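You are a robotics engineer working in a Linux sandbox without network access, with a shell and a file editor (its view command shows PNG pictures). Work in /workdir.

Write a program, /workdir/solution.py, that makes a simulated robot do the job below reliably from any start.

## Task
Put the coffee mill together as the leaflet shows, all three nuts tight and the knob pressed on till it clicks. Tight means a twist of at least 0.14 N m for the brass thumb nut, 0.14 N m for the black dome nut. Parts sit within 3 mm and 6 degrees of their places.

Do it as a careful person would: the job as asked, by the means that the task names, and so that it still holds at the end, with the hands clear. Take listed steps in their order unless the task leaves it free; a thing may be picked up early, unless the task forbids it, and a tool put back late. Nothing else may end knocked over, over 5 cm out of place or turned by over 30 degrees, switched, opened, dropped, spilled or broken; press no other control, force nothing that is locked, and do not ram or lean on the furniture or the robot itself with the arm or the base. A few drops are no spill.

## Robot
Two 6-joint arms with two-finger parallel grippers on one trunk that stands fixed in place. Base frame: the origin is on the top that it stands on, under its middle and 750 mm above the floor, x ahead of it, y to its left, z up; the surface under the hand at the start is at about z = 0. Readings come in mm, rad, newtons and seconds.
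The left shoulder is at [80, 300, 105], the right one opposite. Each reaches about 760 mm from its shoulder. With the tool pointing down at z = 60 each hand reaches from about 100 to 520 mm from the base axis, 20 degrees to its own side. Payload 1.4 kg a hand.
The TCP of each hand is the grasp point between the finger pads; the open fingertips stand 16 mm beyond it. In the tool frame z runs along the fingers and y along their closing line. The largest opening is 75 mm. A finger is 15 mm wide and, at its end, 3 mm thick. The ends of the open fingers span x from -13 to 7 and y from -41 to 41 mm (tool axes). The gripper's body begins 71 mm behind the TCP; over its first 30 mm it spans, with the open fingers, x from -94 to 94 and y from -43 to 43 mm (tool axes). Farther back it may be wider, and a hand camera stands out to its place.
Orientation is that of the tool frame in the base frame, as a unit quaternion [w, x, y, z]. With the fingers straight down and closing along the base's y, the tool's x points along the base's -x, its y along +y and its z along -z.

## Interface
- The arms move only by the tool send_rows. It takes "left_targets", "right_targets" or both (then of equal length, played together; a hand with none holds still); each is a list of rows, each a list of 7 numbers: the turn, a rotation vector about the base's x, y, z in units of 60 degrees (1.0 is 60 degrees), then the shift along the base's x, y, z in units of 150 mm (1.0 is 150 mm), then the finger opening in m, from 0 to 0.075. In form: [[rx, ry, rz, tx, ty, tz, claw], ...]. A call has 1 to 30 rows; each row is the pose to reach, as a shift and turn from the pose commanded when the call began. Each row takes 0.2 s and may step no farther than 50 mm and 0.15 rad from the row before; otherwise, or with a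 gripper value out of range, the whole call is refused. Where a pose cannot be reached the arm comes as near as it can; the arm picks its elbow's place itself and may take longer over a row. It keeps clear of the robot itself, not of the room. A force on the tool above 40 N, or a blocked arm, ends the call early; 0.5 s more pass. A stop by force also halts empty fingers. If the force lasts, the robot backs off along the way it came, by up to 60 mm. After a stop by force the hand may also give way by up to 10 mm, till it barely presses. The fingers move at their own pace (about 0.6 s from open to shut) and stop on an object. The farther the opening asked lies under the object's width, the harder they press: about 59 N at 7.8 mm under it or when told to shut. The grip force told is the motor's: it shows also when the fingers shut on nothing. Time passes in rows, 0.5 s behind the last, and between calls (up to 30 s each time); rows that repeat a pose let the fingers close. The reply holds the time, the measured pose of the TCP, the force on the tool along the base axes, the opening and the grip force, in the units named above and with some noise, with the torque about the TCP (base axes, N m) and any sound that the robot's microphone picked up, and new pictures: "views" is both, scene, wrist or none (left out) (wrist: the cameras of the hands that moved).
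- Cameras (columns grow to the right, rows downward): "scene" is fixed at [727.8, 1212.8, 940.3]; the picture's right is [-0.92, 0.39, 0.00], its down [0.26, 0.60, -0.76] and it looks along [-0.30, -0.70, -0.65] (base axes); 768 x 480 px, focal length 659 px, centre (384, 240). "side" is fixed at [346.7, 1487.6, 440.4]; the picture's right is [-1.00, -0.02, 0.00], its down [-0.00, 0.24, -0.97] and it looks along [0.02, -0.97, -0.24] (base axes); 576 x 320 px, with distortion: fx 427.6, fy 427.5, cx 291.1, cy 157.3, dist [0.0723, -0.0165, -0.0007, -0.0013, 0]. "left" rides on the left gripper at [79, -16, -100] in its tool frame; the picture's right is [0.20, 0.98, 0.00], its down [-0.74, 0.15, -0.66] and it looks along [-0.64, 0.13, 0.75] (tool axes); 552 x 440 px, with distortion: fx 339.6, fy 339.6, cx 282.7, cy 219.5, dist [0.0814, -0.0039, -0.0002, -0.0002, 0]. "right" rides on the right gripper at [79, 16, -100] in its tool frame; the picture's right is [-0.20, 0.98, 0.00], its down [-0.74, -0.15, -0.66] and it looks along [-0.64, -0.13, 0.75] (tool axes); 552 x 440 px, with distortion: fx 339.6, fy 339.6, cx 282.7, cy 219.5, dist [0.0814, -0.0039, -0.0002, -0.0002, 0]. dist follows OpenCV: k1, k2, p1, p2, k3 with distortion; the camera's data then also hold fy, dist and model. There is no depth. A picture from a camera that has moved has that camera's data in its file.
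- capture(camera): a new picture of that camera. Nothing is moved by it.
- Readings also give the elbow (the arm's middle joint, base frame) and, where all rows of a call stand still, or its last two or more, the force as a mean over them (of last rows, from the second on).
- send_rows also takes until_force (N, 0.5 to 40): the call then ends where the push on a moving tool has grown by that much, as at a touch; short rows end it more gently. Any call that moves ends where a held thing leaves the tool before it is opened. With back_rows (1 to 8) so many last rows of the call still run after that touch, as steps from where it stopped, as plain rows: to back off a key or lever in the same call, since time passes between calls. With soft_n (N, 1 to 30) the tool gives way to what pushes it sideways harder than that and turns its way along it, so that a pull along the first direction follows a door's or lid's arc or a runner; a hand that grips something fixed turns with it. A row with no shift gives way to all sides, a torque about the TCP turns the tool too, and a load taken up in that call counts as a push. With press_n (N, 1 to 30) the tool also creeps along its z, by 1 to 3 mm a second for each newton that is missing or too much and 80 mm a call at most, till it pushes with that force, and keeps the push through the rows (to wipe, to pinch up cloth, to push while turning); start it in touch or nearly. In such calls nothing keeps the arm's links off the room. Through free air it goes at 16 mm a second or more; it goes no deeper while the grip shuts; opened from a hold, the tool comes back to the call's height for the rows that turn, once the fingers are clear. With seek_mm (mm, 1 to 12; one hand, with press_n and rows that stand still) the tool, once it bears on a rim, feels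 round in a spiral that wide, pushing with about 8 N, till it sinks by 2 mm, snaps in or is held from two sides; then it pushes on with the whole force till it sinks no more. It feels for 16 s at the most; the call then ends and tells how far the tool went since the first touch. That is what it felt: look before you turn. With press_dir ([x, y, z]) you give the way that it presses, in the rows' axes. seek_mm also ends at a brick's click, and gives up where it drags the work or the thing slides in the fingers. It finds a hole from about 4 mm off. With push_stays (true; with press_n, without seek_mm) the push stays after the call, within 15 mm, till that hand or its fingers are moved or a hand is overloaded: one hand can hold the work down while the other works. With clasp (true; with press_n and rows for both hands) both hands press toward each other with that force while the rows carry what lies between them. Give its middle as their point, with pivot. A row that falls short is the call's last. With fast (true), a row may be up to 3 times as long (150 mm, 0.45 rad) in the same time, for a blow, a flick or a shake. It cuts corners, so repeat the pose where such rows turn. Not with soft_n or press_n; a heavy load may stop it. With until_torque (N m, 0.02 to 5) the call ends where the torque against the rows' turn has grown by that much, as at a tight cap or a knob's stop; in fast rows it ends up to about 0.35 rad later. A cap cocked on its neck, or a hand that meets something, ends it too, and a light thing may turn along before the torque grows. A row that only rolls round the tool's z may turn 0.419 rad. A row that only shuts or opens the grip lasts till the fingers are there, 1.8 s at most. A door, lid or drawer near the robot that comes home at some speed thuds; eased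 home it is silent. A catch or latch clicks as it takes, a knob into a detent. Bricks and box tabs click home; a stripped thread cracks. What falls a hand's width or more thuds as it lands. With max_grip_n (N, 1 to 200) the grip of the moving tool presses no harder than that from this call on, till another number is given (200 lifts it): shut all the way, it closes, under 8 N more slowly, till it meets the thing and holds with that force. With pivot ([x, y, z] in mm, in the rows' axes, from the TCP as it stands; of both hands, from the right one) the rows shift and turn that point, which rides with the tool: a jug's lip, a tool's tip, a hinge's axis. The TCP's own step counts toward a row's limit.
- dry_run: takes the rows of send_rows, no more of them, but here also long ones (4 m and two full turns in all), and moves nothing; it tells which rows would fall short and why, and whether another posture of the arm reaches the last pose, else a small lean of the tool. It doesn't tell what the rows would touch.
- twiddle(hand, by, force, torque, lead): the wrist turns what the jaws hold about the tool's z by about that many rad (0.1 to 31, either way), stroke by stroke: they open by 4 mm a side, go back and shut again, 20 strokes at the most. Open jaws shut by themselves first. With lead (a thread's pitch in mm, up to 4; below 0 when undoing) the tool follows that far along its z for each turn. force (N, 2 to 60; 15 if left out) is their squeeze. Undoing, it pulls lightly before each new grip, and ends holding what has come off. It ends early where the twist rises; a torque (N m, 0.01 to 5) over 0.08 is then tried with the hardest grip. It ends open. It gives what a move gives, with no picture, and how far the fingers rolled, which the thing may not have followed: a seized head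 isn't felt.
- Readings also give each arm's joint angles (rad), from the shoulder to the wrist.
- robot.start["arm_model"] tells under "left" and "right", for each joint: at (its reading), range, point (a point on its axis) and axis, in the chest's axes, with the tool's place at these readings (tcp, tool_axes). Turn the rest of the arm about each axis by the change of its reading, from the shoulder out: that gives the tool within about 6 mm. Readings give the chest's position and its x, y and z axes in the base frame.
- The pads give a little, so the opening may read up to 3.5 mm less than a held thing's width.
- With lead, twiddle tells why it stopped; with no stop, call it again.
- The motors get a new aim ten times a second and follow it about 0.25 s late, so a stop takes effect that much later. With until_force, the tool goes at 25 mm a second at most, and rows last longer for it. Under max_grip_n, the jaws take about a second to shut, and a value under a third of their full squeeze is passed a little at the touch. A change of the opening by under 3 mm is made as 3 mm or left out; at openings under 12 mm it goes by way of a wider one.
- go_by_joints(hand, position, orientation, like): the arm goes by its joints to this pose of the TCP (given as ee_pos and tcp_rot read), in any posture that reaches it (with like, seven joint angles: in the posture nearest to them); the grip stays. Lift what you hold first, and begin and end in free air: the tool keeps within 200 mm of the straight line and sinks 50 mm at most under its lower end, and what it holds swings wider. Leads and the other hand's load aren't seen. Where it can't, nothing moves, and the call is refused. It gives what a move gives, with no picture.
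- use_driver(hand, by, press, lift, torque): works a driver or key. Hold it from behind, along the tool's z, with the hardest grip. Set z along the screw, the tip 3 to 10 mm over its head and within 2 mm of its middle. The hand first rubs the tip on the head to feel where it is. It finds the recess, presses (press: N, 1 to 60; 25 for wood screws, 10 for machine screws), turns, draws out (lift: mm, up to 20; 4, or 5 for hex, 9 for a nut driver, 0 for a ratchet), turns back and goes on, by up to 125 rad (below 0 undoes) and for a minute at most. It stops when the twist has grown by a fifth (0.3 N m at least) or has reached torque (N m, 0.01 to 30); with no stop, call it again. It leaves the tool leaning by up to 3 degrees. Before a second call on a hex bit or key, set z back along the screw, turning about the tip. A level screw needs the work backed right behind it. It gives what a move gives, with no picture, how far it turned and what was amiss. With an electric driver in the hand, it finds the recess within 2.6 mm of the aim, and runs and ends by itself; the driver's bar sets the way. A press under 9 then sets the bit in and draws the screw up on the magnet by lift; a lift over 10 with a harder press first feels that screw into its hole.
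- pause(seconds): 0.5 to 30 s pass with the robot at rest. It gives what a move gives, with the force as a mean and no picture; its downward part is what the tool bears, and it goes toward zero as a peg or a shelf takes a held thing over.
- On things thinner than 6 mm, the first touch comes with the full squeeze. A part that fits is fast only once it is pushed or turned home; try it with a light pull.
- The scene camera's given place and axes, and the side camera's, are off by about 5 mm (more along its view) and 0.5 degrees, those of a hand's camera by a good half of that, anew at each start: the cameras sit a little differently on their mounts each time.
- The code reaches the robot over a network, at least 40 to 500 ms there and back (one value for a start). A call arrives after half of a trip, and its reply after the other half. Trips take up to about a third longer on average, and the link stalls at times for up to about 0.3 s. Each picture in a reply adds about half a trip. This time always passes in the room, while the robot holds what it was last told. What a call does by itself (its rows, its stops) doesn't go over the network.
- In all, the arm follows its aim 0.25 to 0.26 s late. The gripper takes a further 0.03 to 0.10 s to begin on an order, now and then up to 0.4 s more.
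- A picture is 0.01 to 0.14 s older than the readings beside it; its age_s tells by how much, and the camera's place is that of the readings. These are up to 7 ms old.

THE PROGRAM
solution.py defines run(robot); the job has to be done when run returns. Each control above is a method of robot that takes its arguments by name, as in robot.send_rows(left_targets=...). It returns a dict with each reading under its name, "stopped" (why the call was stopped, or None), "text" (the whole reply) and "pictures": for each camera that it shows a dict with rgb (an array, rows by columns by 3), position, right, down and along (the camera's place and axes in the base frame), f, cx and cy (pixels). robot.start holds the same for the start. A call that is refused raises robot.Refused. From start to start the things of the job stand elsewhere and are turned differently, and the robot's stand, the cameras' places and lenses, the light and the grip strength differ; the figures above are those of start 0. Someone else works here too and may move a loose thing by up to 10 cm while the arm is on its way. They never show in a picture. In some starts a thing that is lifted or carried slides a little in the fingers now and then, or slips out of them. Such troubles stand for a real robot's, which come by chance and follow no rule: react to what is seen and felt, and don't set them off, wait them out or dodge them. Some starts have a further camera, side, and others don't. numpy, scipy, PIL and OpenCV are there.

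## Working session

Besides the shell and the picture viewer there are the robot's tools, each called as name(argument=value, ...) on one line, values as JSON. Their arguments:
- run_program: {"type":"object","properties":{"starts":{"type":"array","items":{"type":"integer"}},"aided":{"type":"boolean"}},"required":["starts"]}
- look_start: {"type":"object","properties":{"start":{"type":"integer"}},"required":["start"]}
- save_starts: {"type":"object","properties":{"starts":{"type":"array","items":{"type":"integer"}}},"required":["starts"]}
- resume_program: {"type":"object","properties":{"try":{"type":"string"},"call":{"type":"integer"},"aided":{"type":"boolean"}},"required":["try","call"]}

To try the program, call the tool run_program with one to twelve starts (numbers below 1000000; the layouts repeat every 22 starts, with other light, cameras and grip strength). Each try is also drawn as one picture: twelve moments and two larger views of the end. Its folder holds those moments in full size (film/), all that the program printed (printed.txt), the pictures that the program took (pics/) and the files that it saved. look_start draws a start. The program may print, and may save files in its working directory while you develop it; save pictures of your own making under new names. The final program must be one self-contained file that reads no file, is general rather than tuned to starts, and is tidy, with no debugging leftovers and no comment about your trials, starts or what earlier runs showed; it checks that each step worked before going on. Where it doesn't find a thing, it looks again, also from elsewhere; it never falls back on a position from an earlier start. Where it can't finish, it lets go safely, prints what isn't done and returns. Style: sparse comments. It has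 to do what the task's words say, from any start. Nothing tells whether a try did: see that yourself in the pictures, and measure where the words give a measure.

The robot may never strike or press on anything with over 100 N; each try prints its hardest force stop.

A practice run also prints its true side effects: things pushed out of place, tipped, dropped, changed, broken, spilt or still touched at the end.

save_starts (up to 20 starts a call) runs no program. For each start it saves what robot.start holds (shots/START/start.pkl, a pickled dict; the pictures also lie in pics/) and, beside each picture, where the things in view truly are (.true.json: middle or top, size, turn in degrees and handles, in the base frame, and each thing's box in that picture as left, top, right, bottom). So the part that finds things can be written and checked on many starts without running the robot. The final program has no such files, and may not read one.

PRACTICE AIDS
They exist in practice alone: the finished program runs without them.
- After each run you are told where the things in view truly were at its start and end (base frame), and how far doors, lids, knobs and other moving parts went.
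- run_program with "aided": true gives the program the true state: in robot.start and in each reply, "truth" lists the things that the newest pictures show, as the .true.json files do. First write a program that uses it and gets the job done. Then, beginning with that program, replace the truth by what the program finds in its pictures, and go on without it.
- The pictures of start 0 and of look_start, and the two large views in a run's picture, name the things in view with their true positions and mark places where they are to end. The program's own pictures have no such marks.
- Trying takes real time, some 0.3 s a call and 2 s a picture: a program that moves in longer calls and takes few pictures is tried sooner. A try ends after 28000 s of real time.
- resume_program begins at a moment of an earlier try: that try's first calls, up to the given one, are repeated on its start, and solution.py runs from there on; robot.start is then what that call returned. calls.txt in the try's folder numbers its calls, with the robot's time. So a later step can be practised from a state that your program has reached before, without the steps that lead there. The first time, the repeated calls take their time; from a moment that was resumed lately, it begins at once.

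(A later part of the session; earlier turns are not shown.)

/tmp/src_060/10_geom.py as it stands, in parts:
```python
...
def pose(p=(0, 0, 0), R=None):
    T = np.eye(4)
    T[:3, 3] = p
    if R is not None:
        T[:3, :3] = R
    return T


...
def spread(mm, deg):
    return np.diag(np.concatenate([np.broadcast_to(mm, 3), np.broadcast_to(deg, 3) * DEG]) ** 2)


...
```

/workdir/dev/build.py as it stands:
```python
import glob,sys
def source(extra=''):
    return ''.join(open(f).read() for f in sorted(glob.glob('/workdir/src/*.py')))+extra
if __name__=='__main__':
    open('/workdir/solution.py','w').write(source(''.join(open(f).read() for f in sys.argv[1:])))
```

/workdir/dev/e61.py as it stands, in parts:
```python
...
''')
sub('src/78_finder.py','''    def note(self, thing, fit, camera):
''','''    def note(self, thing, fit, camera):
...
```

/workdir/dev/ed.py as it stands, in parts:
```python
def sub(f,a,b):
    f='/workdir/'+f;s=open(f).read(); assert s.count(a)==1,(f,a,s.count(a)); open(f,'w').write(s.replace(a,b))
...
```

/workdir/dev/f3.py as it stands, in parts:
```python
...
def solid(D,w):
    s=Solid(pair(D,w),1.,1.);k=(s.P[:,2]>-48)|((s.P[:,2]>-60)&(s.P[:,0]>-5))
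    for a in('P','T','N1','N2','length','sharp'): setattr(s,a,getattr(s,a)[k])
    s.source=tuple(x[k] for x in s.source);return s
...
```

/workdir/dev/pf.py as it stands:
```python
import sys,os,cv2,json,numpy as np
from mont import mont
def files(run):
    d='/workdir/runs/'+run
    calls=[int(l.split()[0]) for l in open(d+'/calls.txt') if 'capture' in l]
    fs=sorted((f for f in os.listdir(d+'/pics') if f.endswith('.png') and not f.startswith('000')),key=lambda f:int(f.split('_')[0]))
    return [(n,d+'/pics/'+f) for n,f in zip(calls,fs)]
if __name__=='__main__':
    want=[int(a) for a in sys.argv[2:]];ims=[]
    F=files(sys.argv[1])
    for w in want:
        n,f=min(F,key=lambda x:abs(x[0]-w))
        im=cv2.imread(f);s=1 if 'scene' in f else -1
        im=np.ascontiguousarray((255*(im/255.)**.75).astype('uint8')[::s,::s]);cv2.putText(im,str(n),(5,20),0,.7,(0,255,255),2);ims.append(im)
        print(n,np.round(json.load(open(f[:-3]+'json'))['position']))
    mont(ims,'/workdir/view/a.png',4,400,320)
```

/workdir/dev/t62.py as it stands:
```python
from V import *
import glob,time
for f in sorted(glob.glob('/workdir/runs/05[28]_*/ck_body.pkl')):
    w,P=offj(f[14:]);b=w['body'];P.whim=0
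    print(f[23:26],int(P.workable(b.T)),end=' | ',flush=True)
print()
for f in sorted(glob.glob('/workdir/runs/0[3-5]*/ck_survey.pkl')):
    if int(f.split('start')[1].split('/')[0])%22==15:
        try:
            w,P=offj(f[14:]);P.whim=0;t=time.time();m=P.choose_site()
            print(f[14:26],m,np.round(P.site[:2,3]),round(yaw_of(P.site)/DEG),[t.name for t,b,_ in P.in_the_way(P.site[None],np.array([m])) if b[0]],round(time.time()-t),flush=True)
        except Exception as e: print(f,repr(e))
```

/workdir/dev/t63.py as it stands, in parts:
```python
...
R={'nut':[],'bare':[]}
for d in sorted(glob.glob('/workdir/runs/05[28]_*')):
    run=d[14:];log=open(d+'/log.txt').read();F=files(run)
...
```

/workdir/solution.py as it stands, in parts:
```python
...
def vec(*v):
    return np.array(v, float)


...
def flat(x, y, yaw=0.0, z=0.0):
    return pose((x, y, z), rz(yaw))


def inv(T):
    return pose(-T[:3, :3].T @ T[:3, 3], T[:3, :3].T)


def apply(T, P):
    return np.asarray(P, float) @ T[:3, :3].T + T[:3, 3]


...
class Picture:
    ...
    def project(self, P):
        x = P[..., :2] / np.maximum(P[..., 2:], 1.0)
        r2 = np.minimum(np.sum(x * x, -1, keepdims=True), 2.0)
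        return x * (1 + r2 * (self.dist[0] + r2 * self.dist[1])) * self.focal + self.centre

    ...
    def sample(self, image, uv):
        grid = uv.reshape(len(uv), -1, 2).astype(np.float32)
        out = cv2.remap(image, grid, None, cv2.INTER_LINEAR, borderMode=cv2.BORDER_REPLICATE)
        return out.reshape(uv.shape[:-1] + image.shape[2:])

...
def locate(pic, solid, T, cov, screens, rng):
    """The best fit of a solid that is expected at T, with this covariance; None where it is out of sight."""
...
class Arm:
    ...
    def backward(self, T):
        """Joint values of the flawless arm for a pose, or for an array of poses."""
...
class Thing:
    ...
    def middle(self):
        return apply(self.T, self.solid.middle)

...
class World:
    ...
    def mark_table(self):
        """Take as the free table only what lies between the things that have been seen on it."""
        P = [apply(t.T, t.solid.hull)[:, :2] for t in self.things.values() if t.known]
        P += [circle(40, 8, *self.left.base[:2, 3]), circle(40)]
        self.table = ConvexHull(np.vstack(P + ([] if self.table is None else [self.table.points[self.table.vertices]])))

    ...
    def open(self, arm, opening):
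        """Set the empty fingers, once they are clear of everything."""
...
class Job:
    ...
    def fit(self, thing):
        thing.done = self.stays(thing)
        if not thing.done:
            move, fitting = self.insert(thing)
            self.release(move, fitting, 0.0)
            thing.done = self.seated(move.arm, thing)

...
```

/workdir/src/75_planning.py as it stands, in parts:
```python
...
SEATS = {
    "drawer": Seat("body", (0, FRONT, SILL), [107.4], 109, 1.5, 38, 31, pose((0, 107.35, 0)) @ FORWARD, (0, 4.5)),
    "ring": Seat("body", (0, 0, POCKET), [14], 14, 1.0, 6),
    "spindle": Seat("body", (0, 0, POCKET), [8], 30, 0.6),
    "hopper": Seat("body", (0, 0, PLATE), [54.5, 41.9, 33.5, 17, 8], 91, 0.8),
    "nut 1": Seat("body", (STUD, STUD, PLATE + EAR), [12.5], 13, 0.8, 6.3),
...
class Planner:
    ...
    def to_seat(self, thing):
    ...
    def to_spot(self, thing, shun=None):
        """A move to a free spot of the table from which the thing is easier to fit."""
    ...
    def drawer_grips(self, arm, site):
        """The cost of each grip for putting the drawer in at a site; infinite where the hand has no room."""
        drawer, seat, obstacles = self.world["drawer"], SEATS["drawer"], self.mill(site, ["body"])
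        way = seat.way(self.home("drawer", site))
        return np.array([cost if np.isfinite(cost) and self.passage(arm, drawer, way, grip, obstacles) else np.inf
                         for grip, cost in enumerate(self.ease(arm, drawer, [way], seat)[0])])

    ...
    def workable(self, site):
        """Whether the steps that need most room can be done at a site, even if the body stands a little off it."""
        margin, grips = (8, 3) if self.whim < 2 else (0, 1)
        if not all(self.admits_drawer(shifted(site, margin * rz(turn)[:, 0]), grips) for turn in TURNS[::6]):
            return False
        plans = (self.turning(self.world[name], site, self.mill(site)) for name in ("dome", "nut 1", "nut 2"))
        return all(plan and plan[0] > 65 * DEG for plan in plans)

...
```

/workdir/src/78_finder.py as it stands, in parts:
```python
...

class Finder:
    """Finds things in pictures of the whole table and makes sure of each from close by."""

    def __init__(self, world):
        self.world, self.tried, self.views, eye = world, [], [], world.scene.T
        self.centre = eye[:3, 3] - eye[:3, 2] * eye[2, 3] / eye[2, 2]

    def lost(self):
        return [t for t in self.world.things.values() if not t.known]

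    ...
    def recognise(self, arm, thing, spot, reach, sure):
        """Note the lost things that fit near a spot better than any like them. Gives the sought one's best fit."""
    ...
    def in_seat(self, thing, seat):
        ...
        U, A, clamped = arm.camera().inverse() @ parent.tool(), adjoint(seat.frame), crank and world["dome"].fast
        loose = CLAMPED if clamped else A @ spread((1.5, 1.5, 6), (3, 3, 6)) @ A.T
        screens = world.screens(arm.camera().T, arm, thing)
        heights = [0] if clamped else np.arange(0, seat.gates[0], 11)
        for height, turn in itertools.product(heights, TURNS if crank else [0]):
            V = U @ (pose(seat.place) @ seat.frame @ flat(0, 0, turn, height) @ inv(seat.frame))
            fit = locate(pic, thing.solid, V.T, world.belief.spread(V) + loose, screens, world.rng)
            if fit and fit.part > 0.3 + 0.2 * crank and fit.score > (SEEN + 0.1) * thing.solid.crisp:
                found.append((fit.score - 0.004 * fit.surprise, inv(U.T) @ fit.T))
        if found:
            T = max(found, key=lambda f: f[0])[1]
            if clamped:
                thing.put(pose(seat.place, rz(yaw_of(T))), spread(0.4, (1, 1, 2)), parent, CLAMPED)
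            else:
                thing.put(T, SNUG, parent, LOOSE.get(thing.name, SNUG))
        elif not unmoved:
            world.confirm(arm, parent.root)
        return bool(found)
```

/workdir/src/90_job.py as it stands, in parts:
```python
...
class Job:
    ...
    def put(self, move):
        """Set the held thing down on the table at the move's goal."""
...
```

```bash
cd /workdir; sed -i 's/margin, grips = (8, 3) if/margin, grips = (8, 2) if/' src/75_planning.py; python dev/build.py; cd dev; sed -i "s#05\[28\]_\*#058_*#" t63.py; sed -i "s#05\[28\]_\*/ck_body#058_start3[67][357]/ck_body#" t62.py; cat >> t62.py <<'E'
print([int(np.isfinite(P.drawer_grips(a,P.site)).sum()) for a in w.arms])
w['body'].put(P.site,spread(1,1));w['body'].done=True
for n in SEATS:
    t=w[n]
    for k in range(4):
        m=P.to_seat(t)
        if m: break
        m=P.to_spot(t)
        if not m: break
        t.put(m.goal,spread(1,1));print(' relay',n,m.arm.name,np.round(m.goal[:2,3]),end='');m=None
    print(n,m and m.arm.name,end='; ',flush=True)
    t.put(m.goal if m and n!='crank' else pose(SEATS[n].place),spread(1,1),w[SEATS[n].parent]);t.done=True
E
(timeout 540 python t62.py > /tmp/t62.txt 2>&1; echo end >> /tmp/t62.txt) & timeout 540 python t63.py; wait; cat /tmp/t62.txt
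```

```text
365 1 | 367 0 | 373 1 | 
038_start323 True [182.  26.] 165 [] 5
058_start367 True [182.  26.] 165 [] 6
[5, 0]
drawer left; ring right; spindle right; hopper left; nut 1 right; nut 2 left; lid right; wheel right; crank left; dome right;  relay knob left [180. 180.]knob right; end
Traceback (most recent call last):
  File "/workdir/dev/t63.py", line 22, in <module>
    g=green(pic,w[name].solid,T)
  File "/workdir/dev/t63.py", line 5, in green
    uv=pic.project(apply(T,solid.middle+.75*(solid.skin-solid.middle)))
                                             ^^^^^^^^^^
AttributeError: 'Solid' object has no attribute 'skin'
```

```bash
cd /workdir/dev; sed -i 's/solid.skin-/solid.P-/' t63.py; timeout 540 python t63.py; grep -n "def hides" -A4 ../src/20_solids.py | head -8; grep -n "self.P\b" ../src/20_solids.py | head -3
```

```text
nut [8.4, 8.8, 8.9, 9.1, 9.1, 9.2, 9.2, 9.3, 9.5, 9.6, 9.8, 10.0, 10.0, 10.1, 10.3, 10.8, 10.8, 10.9, 10.9, 11.0, 11.1, 12.0]
bare [1.2, 3.9, 4.1, 4.2]
156:    def hides(self, P, eye, grow=-0.3):
157-        """Which of the points P are hidden from the eye by this solid (all in its own axes)."""
158-        way = eye - P
159-        far = np.linalg.norm(way, axis=1)
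160-        way = way / far[:, None]
103:        self.P, self.T, self.N1, self.N2 = P[keep], T[keep], N1[keep], N2[keep]
106:        self.shell, self.table = np.vstack([self.hull, self.P[::10]]), None
131:        self.P, self.T, self.N1, self.N2, self.length, self.sharp = (
```

```bash
cd /workdir; cat > dev/e63.py <<'E'
from ed import *
sub('src/78_finder.py','''class Finder:
''','''def brassy(pic, solid, T):
    """Whether a picture shows the yellow of brass where a solid is."""
    uv = pic.project(apply(T, solid.middle + 0.75 * (solid.P - solid.middle)))
    return np.percentile(pic.sample(pic.tints, uv)[:, 0], 90) > 6


class Finder:
''')
sub('src/78_finder.py','''                found.append((fit.score - 0.004 * fit.surprise, inv(U.T) @ fit.T))
''','''                if thing.kind != "nut" or brassy(pic, thing.solid, fit.T):
                    found.append((fit.score - 0.004 * fit.surprise, inv(U.T) @ fit.T))
''')
E
PYTHONPATH=dev python dev/e63.py; python dev/build.py; cd dev; cat > t64.py <<'E'
from V import *
from pf import files
class R: pass
r=R();r.start=pickle.load(open('/workdir/runs/058_start367/start.pkl','rb'))
w=World(r);fd=Finder(w);arm=w.left;F=dict(files('060_start375'))
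for t,at in (('body',(243,432,0)),('hopper',(34,725,.45))): w[t].put(flat(*at),spread(5,3))
w.mark_table()
def load(n):
    f=F[n];j=json.load(open(f[:-3]+'json'));j['rgb']=cv2.imread(f)[:,:,::-1];pic=Picture(j)
    arm.q=arm.backward(pic.given@inv(arm.mount.T));arm.width=75;w.snap=lambda a:pic;return pic
def state(): return {t.name:np.round(t.middle[:2]).tolist() for t in w.things.values() if t.known and t.name not in('body','hopper')}
load(24);fd.recognise(arm,w['nut 1'],vec(375,52,8),70,.3);print(state())
load(44);fd.recognise(arm,w['crank'],vec(345,24,8),70,.42);print(state())
if not w['crank'].known:
    load(33);fd.recognise(arm,w['crank'],vec(345,24,8),70,.3);print(state())
for n,p in ((313,(292,258,82)),(319,(292,258,82)),(27,(445,448,0))):
    pic=load(n);fit=locate(pic,w['nut 1'].solid,inv(pic.given)@pose(p),spread((8,8,6),2),(),w.rng)
    print(n,round(fit.score,2),brassy(pic,w['nut 1'].solid,fit.T))
E
timeout 300 python t64.py; cd ..; python -c "import solution; print('ok')"; awk 'length>120' solution.py | wc -l; diff -r /tmp/src_060 src | grep -c '^[<>]'; sed -n '/def place_body/,/def insert/p' solution.py
```

```text
ok
0
44
    def place_body(self, body):
        planner = self.planner
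        if any(t.parent is body for t in self.world.things.values()):
            planner.site, body.done = body.T, True
            return
        moved = np.array([planner.choose_site()])
        for _ in range(10):
            self.finder.find_lost()
            blockers = [thing for thing, blocks, _ in planner.in_the_way(planner.site[None], moved) if blocks[0]]
            if blockers:
                self.rearrange(blockers[0])
                continue
            if moved[0]:
                move = planner.to_site(planner.site)
                if not move:
                    break
                if not self.take(move):
                    continue
                move.arm.follow(move.path, 16)
                self.put(move)
                astray = norm(twist(planner.site, body.T) * (1, 1, 1, 150, 150, 150)) > 30
                if not body.known or astray or not planner.admits_drawer(body.T):
                    break
            planner.site, body.done = body.T, True
            return
        raise Stuck("the body could not be set in a good place")

    def insert(self, thing):
Traceback (most recent call last):
  File "/workdir/dev/t64.py", line 12, in <module>
    load(24);fd.recognise(arm,w['nut 1'],vec(375,52,8),70,.3);print(state())
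             ~~~~~~~~~~~~^^^^^^^^^^^^^^^^^^^^^^^^^^^^^^^^^^^^
  File "/workdir/src/78_finder.py", line 144, in recognise
    world.measure(pic, arm.camera, other, arm)
    ~~~~~~~~~~~~~^^^^^^^^^^^^^^^^^^^^^^^^^^^^^
  File "<string>", line 36, in measure
AttributeError: 'R' object has no attribute 'n'
```

```bash
cd /workdir; ls; ls src; wc -l solution.py; cat dev/t64.py; ls runs | tail -15
```

```text
dev
log.txt
pics
runs
shots
solution.py
src
src_old1
start0
view
10_geom.py
20_solids.py
25_parts.py
30_vision.py
40_belief.py
50_arm.py
60_world.py
70_search.py
75_planning.py
78_finder.py
80_handling.py
90_job.py
3170 solution.py
from V import *
from pf import files
class R: pass
r=R();r.start=pickle.load(open('/workdir/runs/058_start367/start.pkl','rb'))
w=World(r);fd=Finder(w);arm=w.left;F=dict(files('060_start375'))
for t,at in (('body',(243,432,0)),('hopper',(34,725,.45))): w[t].put(flat(*at),spread(5,3))
w.mark_table()
def load(n):
    f=F[n];j=json.load(open(f[:-3]+'json'));j['rgb']=cv2.imread(f)[:,:,::-1];pic=Picture(j)
    arm.q=arm.backward(pic.given@inv(arm.mount.T));arm.width=75;w.snap=lambda a:pic;return pic
def state(): return {t.name:np.round(t.middle[:2]).tolist() for t in w.things.values() if t.known and t.name not in('body','hopper')}
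load(24);fd.recognise(arm,w['nut 1'],vec(375,52,8),70,.3);print(state())
load(44);fd.recognise(arm,w['crank'],vec(345,24,8),70,.42);print(state())
if not w['crank'].known:
    load(33);fd.recognise(arm,w['crank'],vec(345,24,8),70,.3);print(state())
for n,p in ((313,(292,258,82)),(319,(292,258,82)),(27,(445,448,0))):
    pic=load(n);fit=locate(pic,w['nut 1'].solid,inv(pic.given)@pose(p),spread((8,8,6),2),(),w.rng)
    print(n,round(fit.score,2),brassy(pic,w['nut 1'].solid,fit.T))
059_start385
059_start392
059_start393
060_start375
060_start386
060_start387
060_start388
060_start389
060_start390
060_start391
060_start394
060_start395
060_start397
060_start398
060_start401
```

```bash
cd /workdir/dev; sed -i 's/^r=R();/r=R();r.n=0;/' t64.py; timeout 300 python t64.py; cd ..; python dev/build.py; cp solution.py /tmp/final_061.py; rm -rf /tmp/src_061; cp -r src /tmp/src_061; diff /tmp/final_060.py solution.py
```

```text
{'nut 1': [383.0, 87.0]}
   see#0 nut 1 s0.60 p1.00 inn [  3.3 -31.6   7.4   0.4   1.2   1.2] MOVED
{'lid': [217.0, 22.0], 'nut 1': [389.0, 56.0]}
   see#0 lid s0.82 p0.36 inn [ 1.6 -8.2 -1.9 -0.2 -0.5 -2.4] 
   see#0 nut 1 s0.53 p1.00 inn [-6.3  8.5  6.7 -0.6 -1.5  0.6] MOVED
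{'lid': [215.0, 23.0], 'crank': [353.0, 35.0]}
313 0.51 False
319 0.49 False
27 0.76 True
1918,1919c1918,1919
<         gives = {arm: self.ease(arm, thing, [seat.way(T) for T in self.homes(thing)], seat).min(0)
<                  for arm in world.arms}
---
>         gives = {arm: self.drawer_grips(arm, self.site) if thing.name == "drawer" else
>                  self.ease(arm, thing, [seat.way(T) for T in self.homes(thing)], seat).min(0) for arm in world.arms}
2149,2152c2149,2151
<     def workable(self, site):
<         """Whether the steps that need most room can be done at a site."""
<         world, obstacles = self.world, self.mill(site, ["body"])
<         drawer, seat = world["drawer"], SEATS["drawer"]
---
>     def drawer_grips(self, arm, site):
>         """The cost of each grip for putting the drawer in at a site; infinite where the hand has no room."""
>         drawer, seat, obstacles = self.world["drawer"], SEATS["drawer"], self.mill(site, ["body"])
2154,2155c2153,2162
<         if not any(self.passage(arm, drawer, way, grip, obstacles) for arm in world.arms
<                    for grip in np.flatnonzero(np.isfinite(self.ease(arm, drawer, [way], seat)[0]))):
---
>         return np.array([cost if np.isfinite(cost) and self.passage(arm, drawer, way, grip, obstacles) else np.inf
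>                          for grip, cost in enumerate(self.ease(arm, drawer, [way], seat)[0])])
> 
>     def admits_drawer(self, site, grips=1):
>         return any(np.isfinite(self.drawer_grips(arm, site)).sum() >= grips for arm in self.world.arms)
> 
>     def workable(self, site):
>         """Whether the steps that need most room can be done at a site, even if the body stands a little off it."""
>         margin, grips = (8, 2) if self.whim < 2 else (0, 1)
>         if not all(self.admits_drawer(shifted(site, margin * rz(turn)[:, 0]), grips) for turn in TURNS[::6]):
2157c2164
<         plans = (self.turning(world[name], site, self.mill(site)) for name in ("dome", "nut 1", "nut 2"))
---
>         plans = (self.turning(self.world[name], site, self.mill(site)) for name in ("dome", "nut 1", "nut 2"))
2207a2215,2220
> def brassy(pic, solid, T):
>     """Whether a picture shows the yellow of brass where a solid is."""
>     uv = pic.project(apply(T, solid.middle + 0.75 * (solid.P - solid.middle)))
>     return np.percentile(pic.sample(pic.tints, uv)[:, 0], 90) > 6
> 
> 
2357a2371
>         """Note where a thing lies. Anything smaller that was seen within it was only a piece of it."""
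2363a2378,2381
>             for other in self.world.things.values():
>                 smaller = other.known and not other.parent and other.solid.radius < thing.solid.radius
>                 if smaller and not self.vacant(other, other.middle, [thing]):
>                     other.lose(None)
2446c2464,2465
<                 found.append((fit.score - 0.004 * fit.surprise, inv(U.T) @ fit.T))
---
>                 if thing.kind != "nut" or brassy(pic, thing.solid, fit.T):
>                     found.append((fit.score - 0.004 * fit.surprise, inv(U.T) @ fit.T))
2804a2824,2825
>         if thing.name == "drawer":
>             self.world["body"].done = False
2879c2900,2901
<                 if not body.known or norm(twist(planner.site, body.T) * (1, 1, 1, 150, 150, 150)) > 30:
---
>                 astray = norm(twist(planner.site, body.T) * (1, 1, 1, 150, 150, 150)) > 30
>                 if not body.known or astray or not planner.admits_drawer(body.T):
```

save_starts(starts=[0])

```text
shots/0: start.pkl, pics/000_scene.true.json, pics/000_right.true.json, pics/000_left.true.json, pics/000_side.true.json
```

run_program(starts=[411,433,419,396,399,400,402,403,404,405,414,417])

```text
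start 411: the program ran to its end; ended at 1839 s after 1054 calls; force stops 0; side effects: none; picture: runs/062_start411/film.png
truly, at the start (base frame, mm): coffee mill body middle [176.0, 16.0, 47.0], turned -41.0 degrees; grounds drawer middle [233.0, 262.0, 21.0], turned -95.0 degrees; ring burr middle [172.0, -436.0, 11.0], turned -177.0 degrees; burr spindle middle [141.0, -161.0, 63.0], turned -61.0 degrees; copper hopper middle [199.0, 414.0, 23.0], turned 1.0 degrees; hopper lid middle [192.0, -281.0, 7.0], turned 148.0 degrees; grind wheel middle [378.0, -404.0, 5.0], turned -16.0 degrees; steel crank middle [294.0, -125.0, 12.0], turned -166.0 degrees; brass thumb nut middle [421.0, 480.0, 8.0], turned 94.0 degrees; brass thumb nut middle [357.0, 9.0, 8.0], turned 121.0 degrees; black dome nut middle [332.0, -185.0, 10.0], turned 94.0 degrees; crank knob middle [327.0, 145.0, 13.0], turned -6.0 degrees; leaflet middle [530.0, 94.0, 133.0], turned -95.0 degrees; spindle block middle [141.0, -161.0, 7.0], turned -61.0 degrees; ring shelf middle [218.0, -565.0, 6.0], turned -90.0 degrees; ring shelf middle [341.0, -670.0, 6.0], turned -90.0 degrees
truly, at the end (base frame, mm): coffee mill body middle [173.0, 30.0, 47.0], turned 165.0 degrees; grounds drawer middle [179.0, 58.0, 31.0], turned 165.0 degrees; ring burr middle [174.0, 31.0, 73.0], turned -15.0 degrees; burr spindle middle [173.0, 31.0, 111.0], turned -120.0 degrees; copper hopper middle [173.0, 31.0, 99.0], turned -15.0 degrees; hopper lid middle [173.0, 31.0, 129.0], turned 164.0 degrees; grind wheel middle [173.0, 31.0, 141.0], turned 74.0 degrees; steel crank middle [132.0, 42.0, 157.0], turned 165.0 degrees; brass thumb nut middle [236.0, 68.0, 89.0], turned 49.0 degrees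; brass thumb nut middle [111.0, -5.0, 89.0], turned 25.0 degrees; black dome nut middle [172.0, 32.0, 164.0], turned -133.0 degrees; crank knob middle [89.0, 53.0, 173.0], turned -51.0 degrees; ring shelf middle [218.0, -565.0, 6.0], turned -90.0 degrees; wooden pillar middle [228.0, -680.0, 60.0], turned -90.0 degrees; wooden pillar middle [176.0, -680.0, 60.0], turned -90.0 degrees; spindle block middle [140.0, -163.0, 7.0], turned -61.0 degrees
The mill is put together.

start 433: the program ran to its end; ended at 1582 s after 826 calls; force stops 0; side effects: none; picture: runs/062_start433/film.png
truly, at the start (base frame, mm): coffee mill body middle [176.0, 16.0, 47.0], turned -41.0 degrees; grounds drawer middle [233.0, 262.0, 21.0], turned -95.0 degrees; ring burr middle [172.0, -436.0, 11.0], turned -177.0 degrees; burr spindle middle [141.0, -161.0, 63.0], turned -61.0 degrees; copper hopper middle [199.0, 414.0, 23.0], turned 1.0 degrees; hopper lid middle [192.0, -281.0, 7.0], turned 148.0 degrees; grind wheel middle [378.0, -404.0, 5.0], turned -16.0 degrees; steel crank middle [294.0, -125.0, 12.0], turned -166.0 degrees; brass thumb nut middle [421.0, 480.0, 8.0], turned 94.0 degrees; brass thumb nut middle [357.0, 9.0, 8.0], turned 121.0 degrees; black dome nut middle [332.0, -185.0, 10.0], turned 94.0 degrees; crank knob middle [327.0, 145.0, 13.0], turned -6.0 degrees; leaflet middle [530.0, 94.0, 133.0], turned -95.0 degrees; spindle block middle [141.0, -161.0, 7.0], turned -61.0 degrees; ring shelf middle [218.0, -565.0, 6.0], turned -90.0 degrees; ring shelf middle [341.0, -670.0, 6.0], turned -90.0 degrees
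truly, at the end (base frame, mm): coffee mill body middle [186.0, 14.0, 47.0], turned 165.0 degrees; grounds drawer middle [194.0, 41.0, 31.0], turned 165.0 degrees; burr spindle middle [186.0, 15.0, 111.0], turned -120.0 degrees; copper hopper middle [187.0, 15.0, 99.0], turned -15.0 degrees; hopper lid middle [187.0, 15.0, 129.0], turned -69.0 degrees; grind wheel middle [186.0, 15.0, 141.0], turned 58.0 degrees; steel crank middle [146.0, 26.0, 158.0], turned 165.0 degrees; brass thumb nut middle [249.0, 51.0, 89.0], turned 50.0 degrees; brass thumb nut middle [124.0, -21.0, 89.0], turned 47.0 degrees; black dome nut middle [186.0, 15.0, 164.0], turned -117.0 degrees; crank knob middle [104.0, 37.0, 174.0], turned -28.0 degrees; ring shelf middle [218.0, -565.0, 6.0], turned -90.0 degrees; wooden pillar middle [228.0, -680.0, 60.0], turned -90.0 degrees; wooden pillar middle [176.0, -680.0, 60.0], turned -90.0 degrees; spindle block middle [140.0, -163.0, 7.0], turned -61.0 degrees; wooden pillar middle [228.0, -730.0, 60.0], turned -90.0 degrees
the dome is not in its place
The mill is put together.

start 419: the program ran to its end; ended at 1485 s after 705 calls; force stops 0; side effects: none; picture: runs/062_start419/film.png
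truly, at the start (base frame, mm): coffee mill body middle [243.0, 432.0, 47.0], turned -3.0 degrees; grounds drawer middle [64.0, 498.0, 21.0], turned 1.0 degrees; ring burr middle [326.0, 173.0, 11.0], turned 57.0 degrees; burr spindle middle [168.0, 219.0, 63.0], turned -69.0 degrees; copper hopper middle [34.0, 725.0, 23.0], turned 26.0 degrees; hopper lid middle [203.0, 11.0, 7.0], turned 39.0 degrees; grind wheel middle [253.0, 176.0, 5.0], turned 79.0 degrees; steel crank middle [341.0, 24.0, 12.0], turned -138.0 degrees; brass thumb nut middle [441.0, 448.0, 8.0], turned 102.0 degrees; brass thumb nut middle [210.0, 611.0, 8.0], turned -29.0 degrees; black dome nut middle [151.0, 313.0, 10.0], turned -52.0 degrees; crank knob middle [331.0, 619.0, 13.0], turned 138.0 degrees; ring shelf middle [341.0, -270.0, 6.0], turned -90.0 degrees; wooden pillar middle [228.0, -330.0, 60.0], turned -90.0 degrees; wooden pillar middle [228.0, -380.0, 60.0], turned -90.0 degrees; leaflet middle [585.0, 373.0, 133.0], turned -89.0 degrees
truly, at the end (base frame, mm): coffee mill body middle [325.0, 312.0, 47.0], turned 180.0 degrees; grounds drawer middle [325.0, 340.0, 31.0], turned 180.0 degrees; ring burr middle [325.0, 313.0, 73.0], turned -180.0 degrees; burr spindle middle [324.0, 314.0, 111.0], turned -105.0 degrees; copper hopper middle [325.0, 314.0, 99.0], turned 0.0 degrees; hopper lid middle [325.0, 313.0, 129.0], turned 103.0 degrees; grind wheel middle [324.0, 313.0, 141.0], turned 104.0 degrees; steel crank middle [283.0, 314.0, 158.0], turned -180.0 degrees; brass thumb nut middle [376.0, 364.0, 89.0], turned 104.0 degrees; brass thumb nut middle [273.0, 262.0, 89.0], turned -126.0 degrees; black dome nut middle [324.0, 314.0, 164.0], turned -164.0 degrees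; crank knob middle [238.0, 314.0, 173.0], turned -155.0 degrees; wooden pillar middle [228.0, -380.0, 60.0], turned -90.0 degrees; valve needle middle [202.0, -428.0, 62.0], turned -90.0 degrees; wooden pillar middle [228.0, -330.0, 60.0], turned -90.0 degrees; wooden pillar middle [176.0, -380.0, 60.0], turned -90.0 degrees
the nut 1 slipped out of the fingers
The mill is put together.

start 396: the program ran to its end; ended at 1981 s after 830 calls; force stops 0; side effects: none; picture: runs/062_start396/film.png
truly, at the start (base frame, mm): coffee mill body middle [452.0, 196.0, 47.0], turned -42.0 degrees; grounds drawer middle [291.0, 322.0, 21.0], turned -68.0 degrees; ring burr middle [15.0, 135.0, 11.0], turned 83.0 degrees; burr spindle middle [188.0, 161.0, 63.0], turned -154.0 degrees; copper hopper middle [549.0, 561.0, 23.0], turned 9.0 degrees; hopper lid middle [96.0, -66.0, 7.0], turned -33.0 degrees; grind wheel middle [256.0, -2.0, 5.0], turned 45.0 degrees; steel crank middle [309.0, 98.0, 12.0], turned 171.0 degrees; brass thumb nut middle [690.0, 477.0, 8.0], turned -57.0 degrees; brass thumb nut middle [535.0, 265.0, 8.0], turned 50.0 degrees; black dome nut middle [209.0, 67.0, 10.0], turned 104.0 degrees; crank knob middle [470.0, 364.0, 13.0], turned 75.0 degrees; spindle block middle [188.0, 161.0, 7.0], turned -154.0 degrees; leaflet middle [609.0, 32.0, 133.0], turned -130.0 degrees
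truly, at the end (base frame, mm): coffee mill body middle [452.0, 195.0, 47.0], turned -41.0 degrees; grounds drawer middle [433.0, 175.0, 31.0], turned -41.0 degrees; ring burr middle [451.0, 195.0, 73.0], turned 139.0 degrees; burr spindle middle [451.0, 194.0, 111.0], turned 33.0 degrees; copper hopper middle [451.0, 195.0, 99.0], turned -41.0 degrees; hopper lid middle [451.0, 194.0, 129.0], turned 24.0 degrees; grind wheel middle [451.0, 194.0, 141.0], turned 76.0 degrees; steel crank middle [482.0, 167.0, 158.0], turned -42.0 degrees; brass thumb nut middle [524.0, 199.0, 89.0], turned -75.0 degrees; brass thumb nut middle [380.0, 190.0, 89.0], turned -172.0 degrees; black dome nut middle [452.0, 194.0, 164.0], turned 178.0 degrees; crank knob middle [515.0, 137.0, 174.0], turned 70.0 degrees
the hopper does not go in
The mill is put together.

start 399: the program ran to its end; ended at 1607 s after 755 calls; force stops 0; side effects: none; picture: runs/062_start399/film.png
truly, at the start (base frame, mm): coffee mill body middle [282.0, 364.0, 47.0], turned -11.0 degrees; grounds drawer middle [365.0, 145.0, 21.0], turned 54.0 degrees; ring burr middle [201.0, 138.0, 11.0], turned -145.0 degrees; burr spindle middle [115.0, 86.0, 63.0], turned -163.0 degrees; copper hopper middle [411.0, 560.0, 23.0], turned 111.0 degrees; hopper lid middle [-94.0, 75.0, 7.0], turned 134.0 degrees; grind wheel middle [311.0, 24.0, 5.0], turned -104.0 degrees; steel crank middle [242.0, -61.0, 12.0], turned -135.0 degrees; brass thumb nut middle [454.0, 394.0, 8.0], turned 147.0 degrees; brass thumb nut middle [226.0, 228.0, 8.0], turned -44.0 degrees; black dome nut middle [37.0, 132.0, 10.0], turned 118.0 degrees; crank knob middle [593.0, 490.0, 13.0], turned -92.0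 degrees; leaflet middle [458.0, -35.0, 133.0], turned -136.0 degrees; spindle block middle [115.0, 86.0, 7.0], turned -163.0 degrees
truly, at the end (base frame, mm): coffee mill body middle [333.0, 325.0, 47.0], turned 14.0 degrees; grounds drawer middle [341.0, 298.0, 31.0], turned 14.0 degrees; ring burr middle [332.0, 324.0, 73.0], turned -166.0 degrees; burr spindle middle [333.0, 324.0, 111.0], turned -92.0 degrees; copper hopper middle [333.0, 323.0, 99.0], turned 14.0 degrees; hopper lid middle [333.0, 323.0, 129.0], turned -120.0 degrees; grind wheel middle [334.0, 323.0, 141.0], turned -48.0 degrees; steel crank middle [374.0, 333.0, 158.0], turned 13.0 degrees; brass thumb nut middle [297.0, 262.0, 89.0], turned -153.0 degrees; brass thumb nut middle [370.0, 386.0, 89.0], turned 43.0 degrees; black dome nut middle [334.0, 324.0, 164.0], turned 14.0 degrees; crank knob middle [417.0, 343.0, 174.0], turned 170.0 degrees
The mill is put together.

start 400: the program ran to its end; ended at 1693 s after 700 calls; force stops 0; side effects: none; picture: runs/062_start400/film.png
truly, at the start (base frame, mm): coffee mill body middle [224.0, 349.0, 47.0], turned -79.0 degrees; grounds drawer middle [164.0, 546.0, 21.0], turned 91.0 degrees; ring burr middle [-6.0, 101.0, 11.0], turned -131.0 degrees; burr spindle middle [144.0, 178.0, 63.0], turned -94.0 degrees; copper hopper middle [241.0, 719.0, 23.0], turned 14.0 degrees; hopper lid middle [362.0, 5.0, 7.0], turned -62.0 degrees; grind wheel middle [384.0, 114.0, 5.0], turned 79.0 degrees; steel crank middle [237.0, 106.0, 12.0], turned -178.0 degrees; brass thumb nut middle [360.0, 541.0, 8.0], turned -50.0 degrees; brass thumb nut middle [439.0, 595.0, 8.0], turned -44.0 degrees; black dome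 nut middle [359.0, 242.0, 10.0], turned 169.0 degrees; crank knob middle [474.0, 520.0, 13.0], turned 11.0 degrees; ring shelf middle [341.0, -320.0, 6.0], turned -90.0 degrees; leaflet middle [549.0, 258.0, 133.0], turned -95.0 degrees; wooden pillar middle [228.0, -330.0, 60.0], turned -90.0 degrees; wooden pillar middle [228.0, -380.0, 60.0], turned -90.0 degrees
truly, at the end (base frame, mm): coffee mill body middle [307.0, 359.0, 47.0], turned -15.0 degrees; grounds drawer middle [300.0, 332.0, 31.0], turned -15.0 degrees; ring burr middle [306.0, 358.0, 73.0], turned -16.0 degrees; burr spindle middle [307.0, 357.0, 111.0], turned 149.0 degrees; copper hopper middle [306.0, 357.0, 99.0], turned -15.0 degrees; hopper lid middle [307.0, 357.0, 129.0], turned 21.0 degrees; grind wheel middle [307.0, 357.0, 141.0], turned 128.0 degrees; steel crank middle [347.0, 346.0, 158.0], turned -16.0 degrees; brass thumb nut middle [244.0, 322.0, 89.0], turned -63.0 degrees; brass thumb nut middle [369.0, 394.0, 89.0], turned -85.0 degrees; black dome nut middle [308.0, 357.0, 164.0], turned 132.0 degrees; crank knob middle [390.0, 333.0, 173.0], turned -142.0 degrees; wooden pillar middle [228.0, -380.0, 60.0], turned -90.0 degrees; wooden pillar middle [228.0, -430.0, 60.0], turned -90.0 degrees; wooden pillar middle [228.0, -330.0, 60.0], turned -90.0 degrees; wooden pillar middle [176.0, -380.0, 60.0], turned -90.0 degrees
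The mill is put together.

start 402: the program ran to its end; ended at 1729 s after 802 calls; force stops 1, the hardest at 45 N; side effects: none; picture: runs/062_start402/film.png
truly, at the start (base frame, mm): coffee mill body middle [130.0, 463.0, 47.0], turned 163.0 degrees; grounds drawer middle [326.0, 480.0, 21.0], turned 71.0 degrees; ring burr middle [292.0, 323.0, 11.0], turned 72.0 degrees; burr spindle middle [192.0, 116.0, 63.0], turned -67.0 degrees; copper hopper middle [257.0, 734.0, 23.0], turned 16.0 degrees; hopper lid middle [325.0, 229.0, 7.0], turned -89.0 degrees; grind wheel middle [383.0, -94.0, 5.0], turned 22.0 degrees; steel crank middle [179.0, 236.0, 12.0], turned -47.0 degrees; brass thumb nut middle [49.0, 641.0, 8.0], turned -70.0 degrees; brass thumb nut middle [506.0, 647.0, 8.0], turned 123.0 degrees; black dome nut middle [130.0, -11.0, 10.0], turned -80.0 degrees; crank knob middle [416.0, 610.0, 13.0], turned 178.0 degrees; ring shelf middle [341.0, -370.0, 6.0], turned -90.0 degrees; leaflet middle [527.0, 165.0, 133.0], turned -89.0 degrees; wooden pillar middle [228.0, -380.0, 60.0], turned -90.0 degrees; wooden pillar middle [228.0, -430.0, 60.0], turned -90.0 degrees
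truly, at the end (base frame, mm): coffee mill body middle [311.0, 39.0, 47.0], turned -46.0 degrees; grounds drawer middle [290.0, 18.0, 31.0], turned -46.0 degrees; ring burr middle [310.0, 38.0, 73.0], turned -46.0 degrees; burr spindle middle [311.0, 37.0, 111.0], turned -61.0 degrees; copper hopper middle [310.0, 38.0, 99.0], turned -46.0 degrees; hopper lid middle [311.0, 37.0, 129.0], turned -112.0 degrees; grind wheel middle [311.0, 37.0, 141.0], turned 2.0 degrees; steel crank middle [340.0, 7.0, 157.0], turned -46.0 degrees; brass thumb nut middle [382.0, 37.0, 89.0], turned 140.0 degrees; brass thumb nut middle [238.0, 39.0, 89.0], turned 18.0 degrees; black dome nut middle [312.0, 36.0, 164.0], turned 145.0 degrees; crank knob middle [371.0, -25.0, 173.0], turned 158.0 degrees; wooden pillar middle [228.0, -430.0, 60.0], turned -90.0 degrees; wooden pillar middle [228.0, -380.0, 60.0], turned -90.0 degrees; wooden pillar middle [228.0, -480.0, 60.0], turned -90.0 degrees; wooden pillar middle [176.0, -430.0, 60.0], turned -90.0 degrees
the hopper does not go in
The mill is put together.

start 403: the program ran to its end; ended at 1427 s after 743 calls; force stops 0; side effects: none; picture: runs/062_start403/film.png
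truly, at the start (base frame, mm): coffee mill body middle [295.0, 343.0, 47.0], turned 75.0 degrees; grounds drawer middle [126.0, 547.0, 21.0], turned -57.0 degrees; ring burr middle [307.0, 132.0, 11.0], turned -87.0 degrees; burr spindle middle [130.0, 155.0, 63.0], turned -102.0 degrees; copper hopper middle [95.0, 775.0, 23.0], turned 45.0 degrees; hopper lid middle [198.0, -95.0, 7.0], turned -35.0 degrees; grind wheel middle [168.0, 31.0, 5.0], turned 66.0 degrees; steel crank middle [369.0, 10.0, 12.0], turned -161.0 degrees; brass thumb nut middle [343.0, 512.0, 8.0], turned -96.0 degrees; brass thumb nut middle [297.0, 560.0, 8.0], turned -168.0 degrees; black dome nut middle [242.0, 138.0, 10.0], turned 58.0 degrees; crank knob middle [303.0, 789.0, 13.0], turned 74.0 degrees; leaflet middle [523.0, 281.0, 133.0], turned -94.0 degrees; ring shelf middle [341.0, -370.0, 6.0], turned -90.0 degrees; wooden pillar middle [228.0, -380.0, 60.0], turned -90.0 degrees; wooden pillar middle [228.0, -430.0, 60.0], turned -90.0 degrees
truly, at the end (base frame, mm): coffee mill body middle [324.0, 276.0, 47.0], turned 180.0 degrees; grounds drawer middle [325.0, 304.0, 31.0], turned 180.0 degrees; ring burr middle [324.0, 277.0, 73.0], turned -1.0 degrees; burr spindle middle [324.0, 277.0, 111.0], turned -105.0 degrees; copper hopper middle [324.0, 277.0, 99.0], turned 0.0 degrees; hopper lid middle [324.0, 277.0, 129.0], turned 40.0 degrees; grind wheel middle [324.0, 277.0, 141.0], turned 128.0 degrees; steel crank middle [282.0, 277.0, 158.0], turned 180.0 degrees; brass thumb nut middle [273.0, 226.0, 89.0], turned -93.0 degrees; brass thumb nut middle [375.0, 328.0, 89.0], turned 140.0 degrees; black dome nut middle [323.0, 277.0, 164.0], turned -83.0 degrees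; crank knob middle [238.0, 277.0, 173.0], turned 45.0 degrees; wooden pillar middle [228.0, -380.0, 60.0], turned -90.0 degrees; wooden pillar middle [228.0, -430.0, 60.0], turned -90.0 degrees; wooden pillar middle [176.0, -380.0, 60.0], turned -90.0 degrees; wooden pillar middle [176.0, -430.0, 60.0], turned -90.0 degrees
The mill is put together.

start 404: the program ran to its end; ended at 1414 s after 678 calls; force stops 0; side effects: none; picture: runs/062_start404/film.png
truly, at the start (base frame, mm): coffee mill body middle [216.0, 375.0, 47.0], turned 149.0 degrees; grounds drawer middle [398.0, 208.0, 21.0], turned -157.0 degrees; ring burr middle [70.0, 98.0, 11.0], turned 117.0 degrees; burr spindle middle [152.0, 168.0, 63.0], turned -129.0 degrees; copper hopper middle [535.0, 612.0, 23.0], turned 119.0 degrees; hopper lid middle [16.0, -121.0, 7.0], turned -40.0 degrees; grind wheel middle [101.0, 24.0, 5.0], turned -16.0 degrees; steel crank middle [264.0, -48.0, 12.0], turned 177.0 degrees; brass thumb nut middle [701.0, 292.0, 8.0], turned 179.0 degrees; brass thumb nut middle [554.0, 421.0, 8.0], turned 96.0 degrees; black dome nut middle [148.0, -16.0, 10.0], turned -89.0 degrees; crank knob middle [448.0, 416.0, 13.0], turned -93.0 degrees; spindle block middle [152.0, 168.0, 7.0], turned -129.0 degrees; leaflet middle [530.0, -30.0, 133.0], turned -131.0 degrees; ring shelf middle [-92.0, -361.0, 6.0], turned -135.0 degrees
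truly, at the end (base frame, mm): coffee mill body middle [267.0, 88.0, 47.0], turned 135.0 degrees; grounds drawer middle [286.0, 108.0, 31.0], turned 135.0 degrees; ring burr middle [267.0, 89.0, 73.0], turned 135.0 degrees; burr spindle middle [266.0, 89.0, 111.0], turned -151.0 degrees; copper hopper middle [267.0, 89.0, 99.0], turned -45.0 degrees; hopper lid middle [266.0, 89.0, 129.0], turned 51.0 degrees; grind wheel middle [266.0, 89.0, 141.0], turned 42.0 degrees; steel crank middle [237.0, 119.0, 157.0], turned 134.0 degrees; brass thumb nut middle [195.0, 89.0, 89.0], turned 111.0 degrees; brass thumb nut middle [340.0, 89.0, 89.0], turned 41.0 degrees; black dome nut middle [265.0, 90.0, 164.0], turned 92.0 degrees; crank knob middle [206.0, 151.0, 172.0], turned 111.0 degrees
the dome slipped out of the fingers
The mill is put together.

start 405: the program ran to its end; ended at 1532 s after 803 calls; force stops 0; side effects: none; picture: runs/062_start405/film.png
truly, at the start (base frame, mm): coffee mill body middle [290.0, 23.0, 47.0], turned 57.0 degrees; grounds drawer middle [405.0, 376.0, 21.0], turned -166.0 degrees; ring burr middle [230.0, 186.0, 11.0], turned -118.0 degrees; burr spindle middle [165.0, 109.0, 63.0], turned -138.0 degrees; copper hopper middle [520.0, 554.0, 23.0], turned 97.0 degrees; hopper lid middle [123.0, -113.0, 7.0], turned -47.0 degrees; grind wheel middle [378.0, 223.0, 5.0], turned 121.0 degrees; steel crank middle [88.0, 153.0, 12.0], turned -128.0 degrees; brass thumb nut middle [775.0, 386.0, 8.0], turned -32.0 degrees; brass thumb nut middle [606.0, 255.0, 8.0], turned 168.0 degrees; black dome nut middle [103.0, 7.0, 10.0], turned -29.0 degrees; crank knob middle [580.0, 354.0, 13.0], turned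 -41.0 degrees; spindle block middle [165.0, 109.0, 7.0], turned -138.0 degrees; leaflet middle [554.0, -21.0, 133.0], turned -131.0 degrees; ring shelf middle [-92.0, -361.0, 6.0], turned -135.0 degrees
truly, at the end (base frame, mm): coffee mill body middle [291.0, 12.0, 47.0], turned 134.0 degrees; grounds drawer middle [311.0, 31.0, 31.0], turned 134.0 degrees; ring burr middle [291.0, 12.0, 73.0], turned -46.0 degrees; burr spindle middle [291.0, 13.0, 111.0], turned 30.0 degrees; copper hopper middle [291.0, 12.0, 99.0], turned -46.0 degrees; hopper lid middle [291.0, 13.0, 129.0], turned -15.0 degrees; grind wheel middle [291.0, 13.0, 141.0], turned 86.0 degrees; steel crank middle [261.0, 43.0, 157.0], turned 135.0 degrees; brass thumb nut middle [364.0, 12.0, 89.0], turned -114.0 degrees; brass thumb nut middle [219.0, 13.0, 89.0], turned 130.0 degrees; black dome nut middle [290.0, 14.0, 164.0], turned 31.0 degrees; crank knob middle [230.0, 74.0, 173.0], turned -3.0 degrees
The mill is put together.

start 414: the program ran to its end; ended at 1921 s after 774 calls; force stops 0; side effects: none; picture: runs/062_start414/film.png
truly, at the start (base frame, mm): coffee mill body middle [132.0, 522.0, 47.0], turned -161.0 degrees; grounds drawer middle [184.0, 702.0, 21.0], turned -81.0 degrees; ring burr middle [281.0, 521.0, 11.0], turned -158.0 degrees; burr spindle middle [260.0, 303.0, 63.0], turned -72.0 degrees; copper hopper middle [69.0, 902.0, 23.0], turned -37.0 degrees; hopper lid middle [401.0, 232.0, 7.0], turned -59.0 degrees; grind wheel middle [130.0, 60.0, 5.0], turned 107.0 degrees; steel crank middle [365.0, 50.0, 12.0], turned 161.0 degrees; brass thumb nut middle [355.0, 563.0, 8.0], turned -143.0 degrees; brass thumb nut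 middle [305.0, 738.0, 8.0], turned 41.0 degrees; black dome nut middle [290.0, 207.0, 10.0], turned -149.0 degrees; crank knob middle [362.0, 708.0, 13.0], turned 29.0 degrees; spindle block middle [260.0, 303.0, 7.0], turned -72.0 degrees; wooden pillar middle [228.0, -280.0, 60.0], turned -90.0 degrees; ring shelf middle [341.0, -170.0, 6.0], turned -90.0 degrees; wooden pillar middle [228.0, -230.0, 60.0], turned -90.0 degrees
truly, at the end (base frame, mm): coffee mill body middle [258.0, 93.0, 47.0], turned 90.0 degrees; grounds drawer middle [286.0, 92.0, 31.0], turned 90.0 degrees; ring burr middle [259.0, 93.0, 73.0], turned 90.0 degrees; burr spindle middle [259.0, 94.0, 111.0], turned 166.0 degrees; copper hopper middle [259.0, 93.0, 99.0], turned 90.0 degrees; hopper lid middle [259.0, 94.0, 129.0], turned -89.0 degrees; grind wheel middle [258.0, 94.0, 141.0], turned 80.0 degrees; steel crank middle [259.0, 136.0, 158.0], turned 91.0 degrees; brass thumb nut middle [310.0, 42.0, 89.0], turned 114.0 degrees; brass thumb nut middle [208.0, 144.0, 89.0], turned -75.0 degrees; black dome nut middle [259.0, 95.0, 164.0], turned -28.0 degrees; crank knob middle [258.0, 180.0, 173.0], turned 22.0 degrees; valve needle middle [202.0, -328.0, 62.0], turned -90.0 degrees; wooden pillar middle [228.0, -280.0, 60.0], turned -90.0 degrees; wooden pillar middle [228.0, -230.0, 60.0], turned -90.0 degrees; wooden pillar middle [228.0, -180.0, 60.0], turned -90.0 degrees
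the dome is not in its place
The mill is put together.

start 417: the program ran to its end; ended at 1711 s after 827 calls; force stops 0; side effects: none; picture: runs/062_start417/film.png
truly, at the start (base frame, mm): coffee mill body middle [395.0, 213.0, 47.0], turned 124.0 degrees; grounds drawer middle [423.0, 462.0, 21.0], turned -57.0 degrees; ring burr middle [210.0, 377.0, 11.0], turned 74.0 degrees; burr spindle middle [187.0, 202.0, 63.0], turned -104.0 degrees; copper hopper middle [541.0, 617.0, 23.0], turned 113.0 degrees; hopper lid middle [37.0, 131.0, 7.0], turned 140.0 degrees; grind wheel middle [193.0, -112.0, 5.0], turned -175.0 degrees; steel crank middle [245.0, 50.0, 12.0], turned 174.0 degrees; brass thumb nut middle [535.0, 288.0, 8.0], turned -147.0 degrees; brass thumb nut middle [614.0, 528.0, 8.0], turned 119.0 degrees; black dome nut middle [234.0, 281.0, 10.0], turned -159.0 degrees; crank knob middle [685.0, 349.0, 13.0], turned 177.0 degrees; spindle block middle [187.0, 202.0, 7.0], turned -104.0 degrees; leaflet middle [509.0, -3.0, 133.0], turned -133.0 degrees; ring shelf middle [-92.0, -290.0, 6.0], turned -135.0 degrees
truly, at the end (base frame, mm): coffee mill body middle [377.0, 191.0, 47.0], turned 179.0 degrees; grounds drawer middle [376.0, 219.0, 31.0], turned 179.0 degrees; burr spindle middle [377.0, 192.0, 111.0], turned -106.0 degrees; copper hopper middle [378.0, 192.0, 99.0], turned -1.0 degrees; hopper lid middle [377.0, 192.0, 129.0], turned -179.0 degrees; grind wheel middle [377.0, 192.0, 141.0], turned -137.0 degrees; steel crank middle [335.0, 193.0, 158.0], turned 179.0 degrees; brass thumb nut middle [325.0, 142.0, 89.0], turned -109.0 degrees; brass thumb nut middle [429.0, 242.0, 89.0],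 turned 54.0 degrees; black dome nut middle [376.0, 192.0, 164.0], turned -31.0 degrees; crank knob middle [291.0, 194.0, 174.0], turned 172.0 degrees
the ring slipped out of the fingers
The mill is put together.
```

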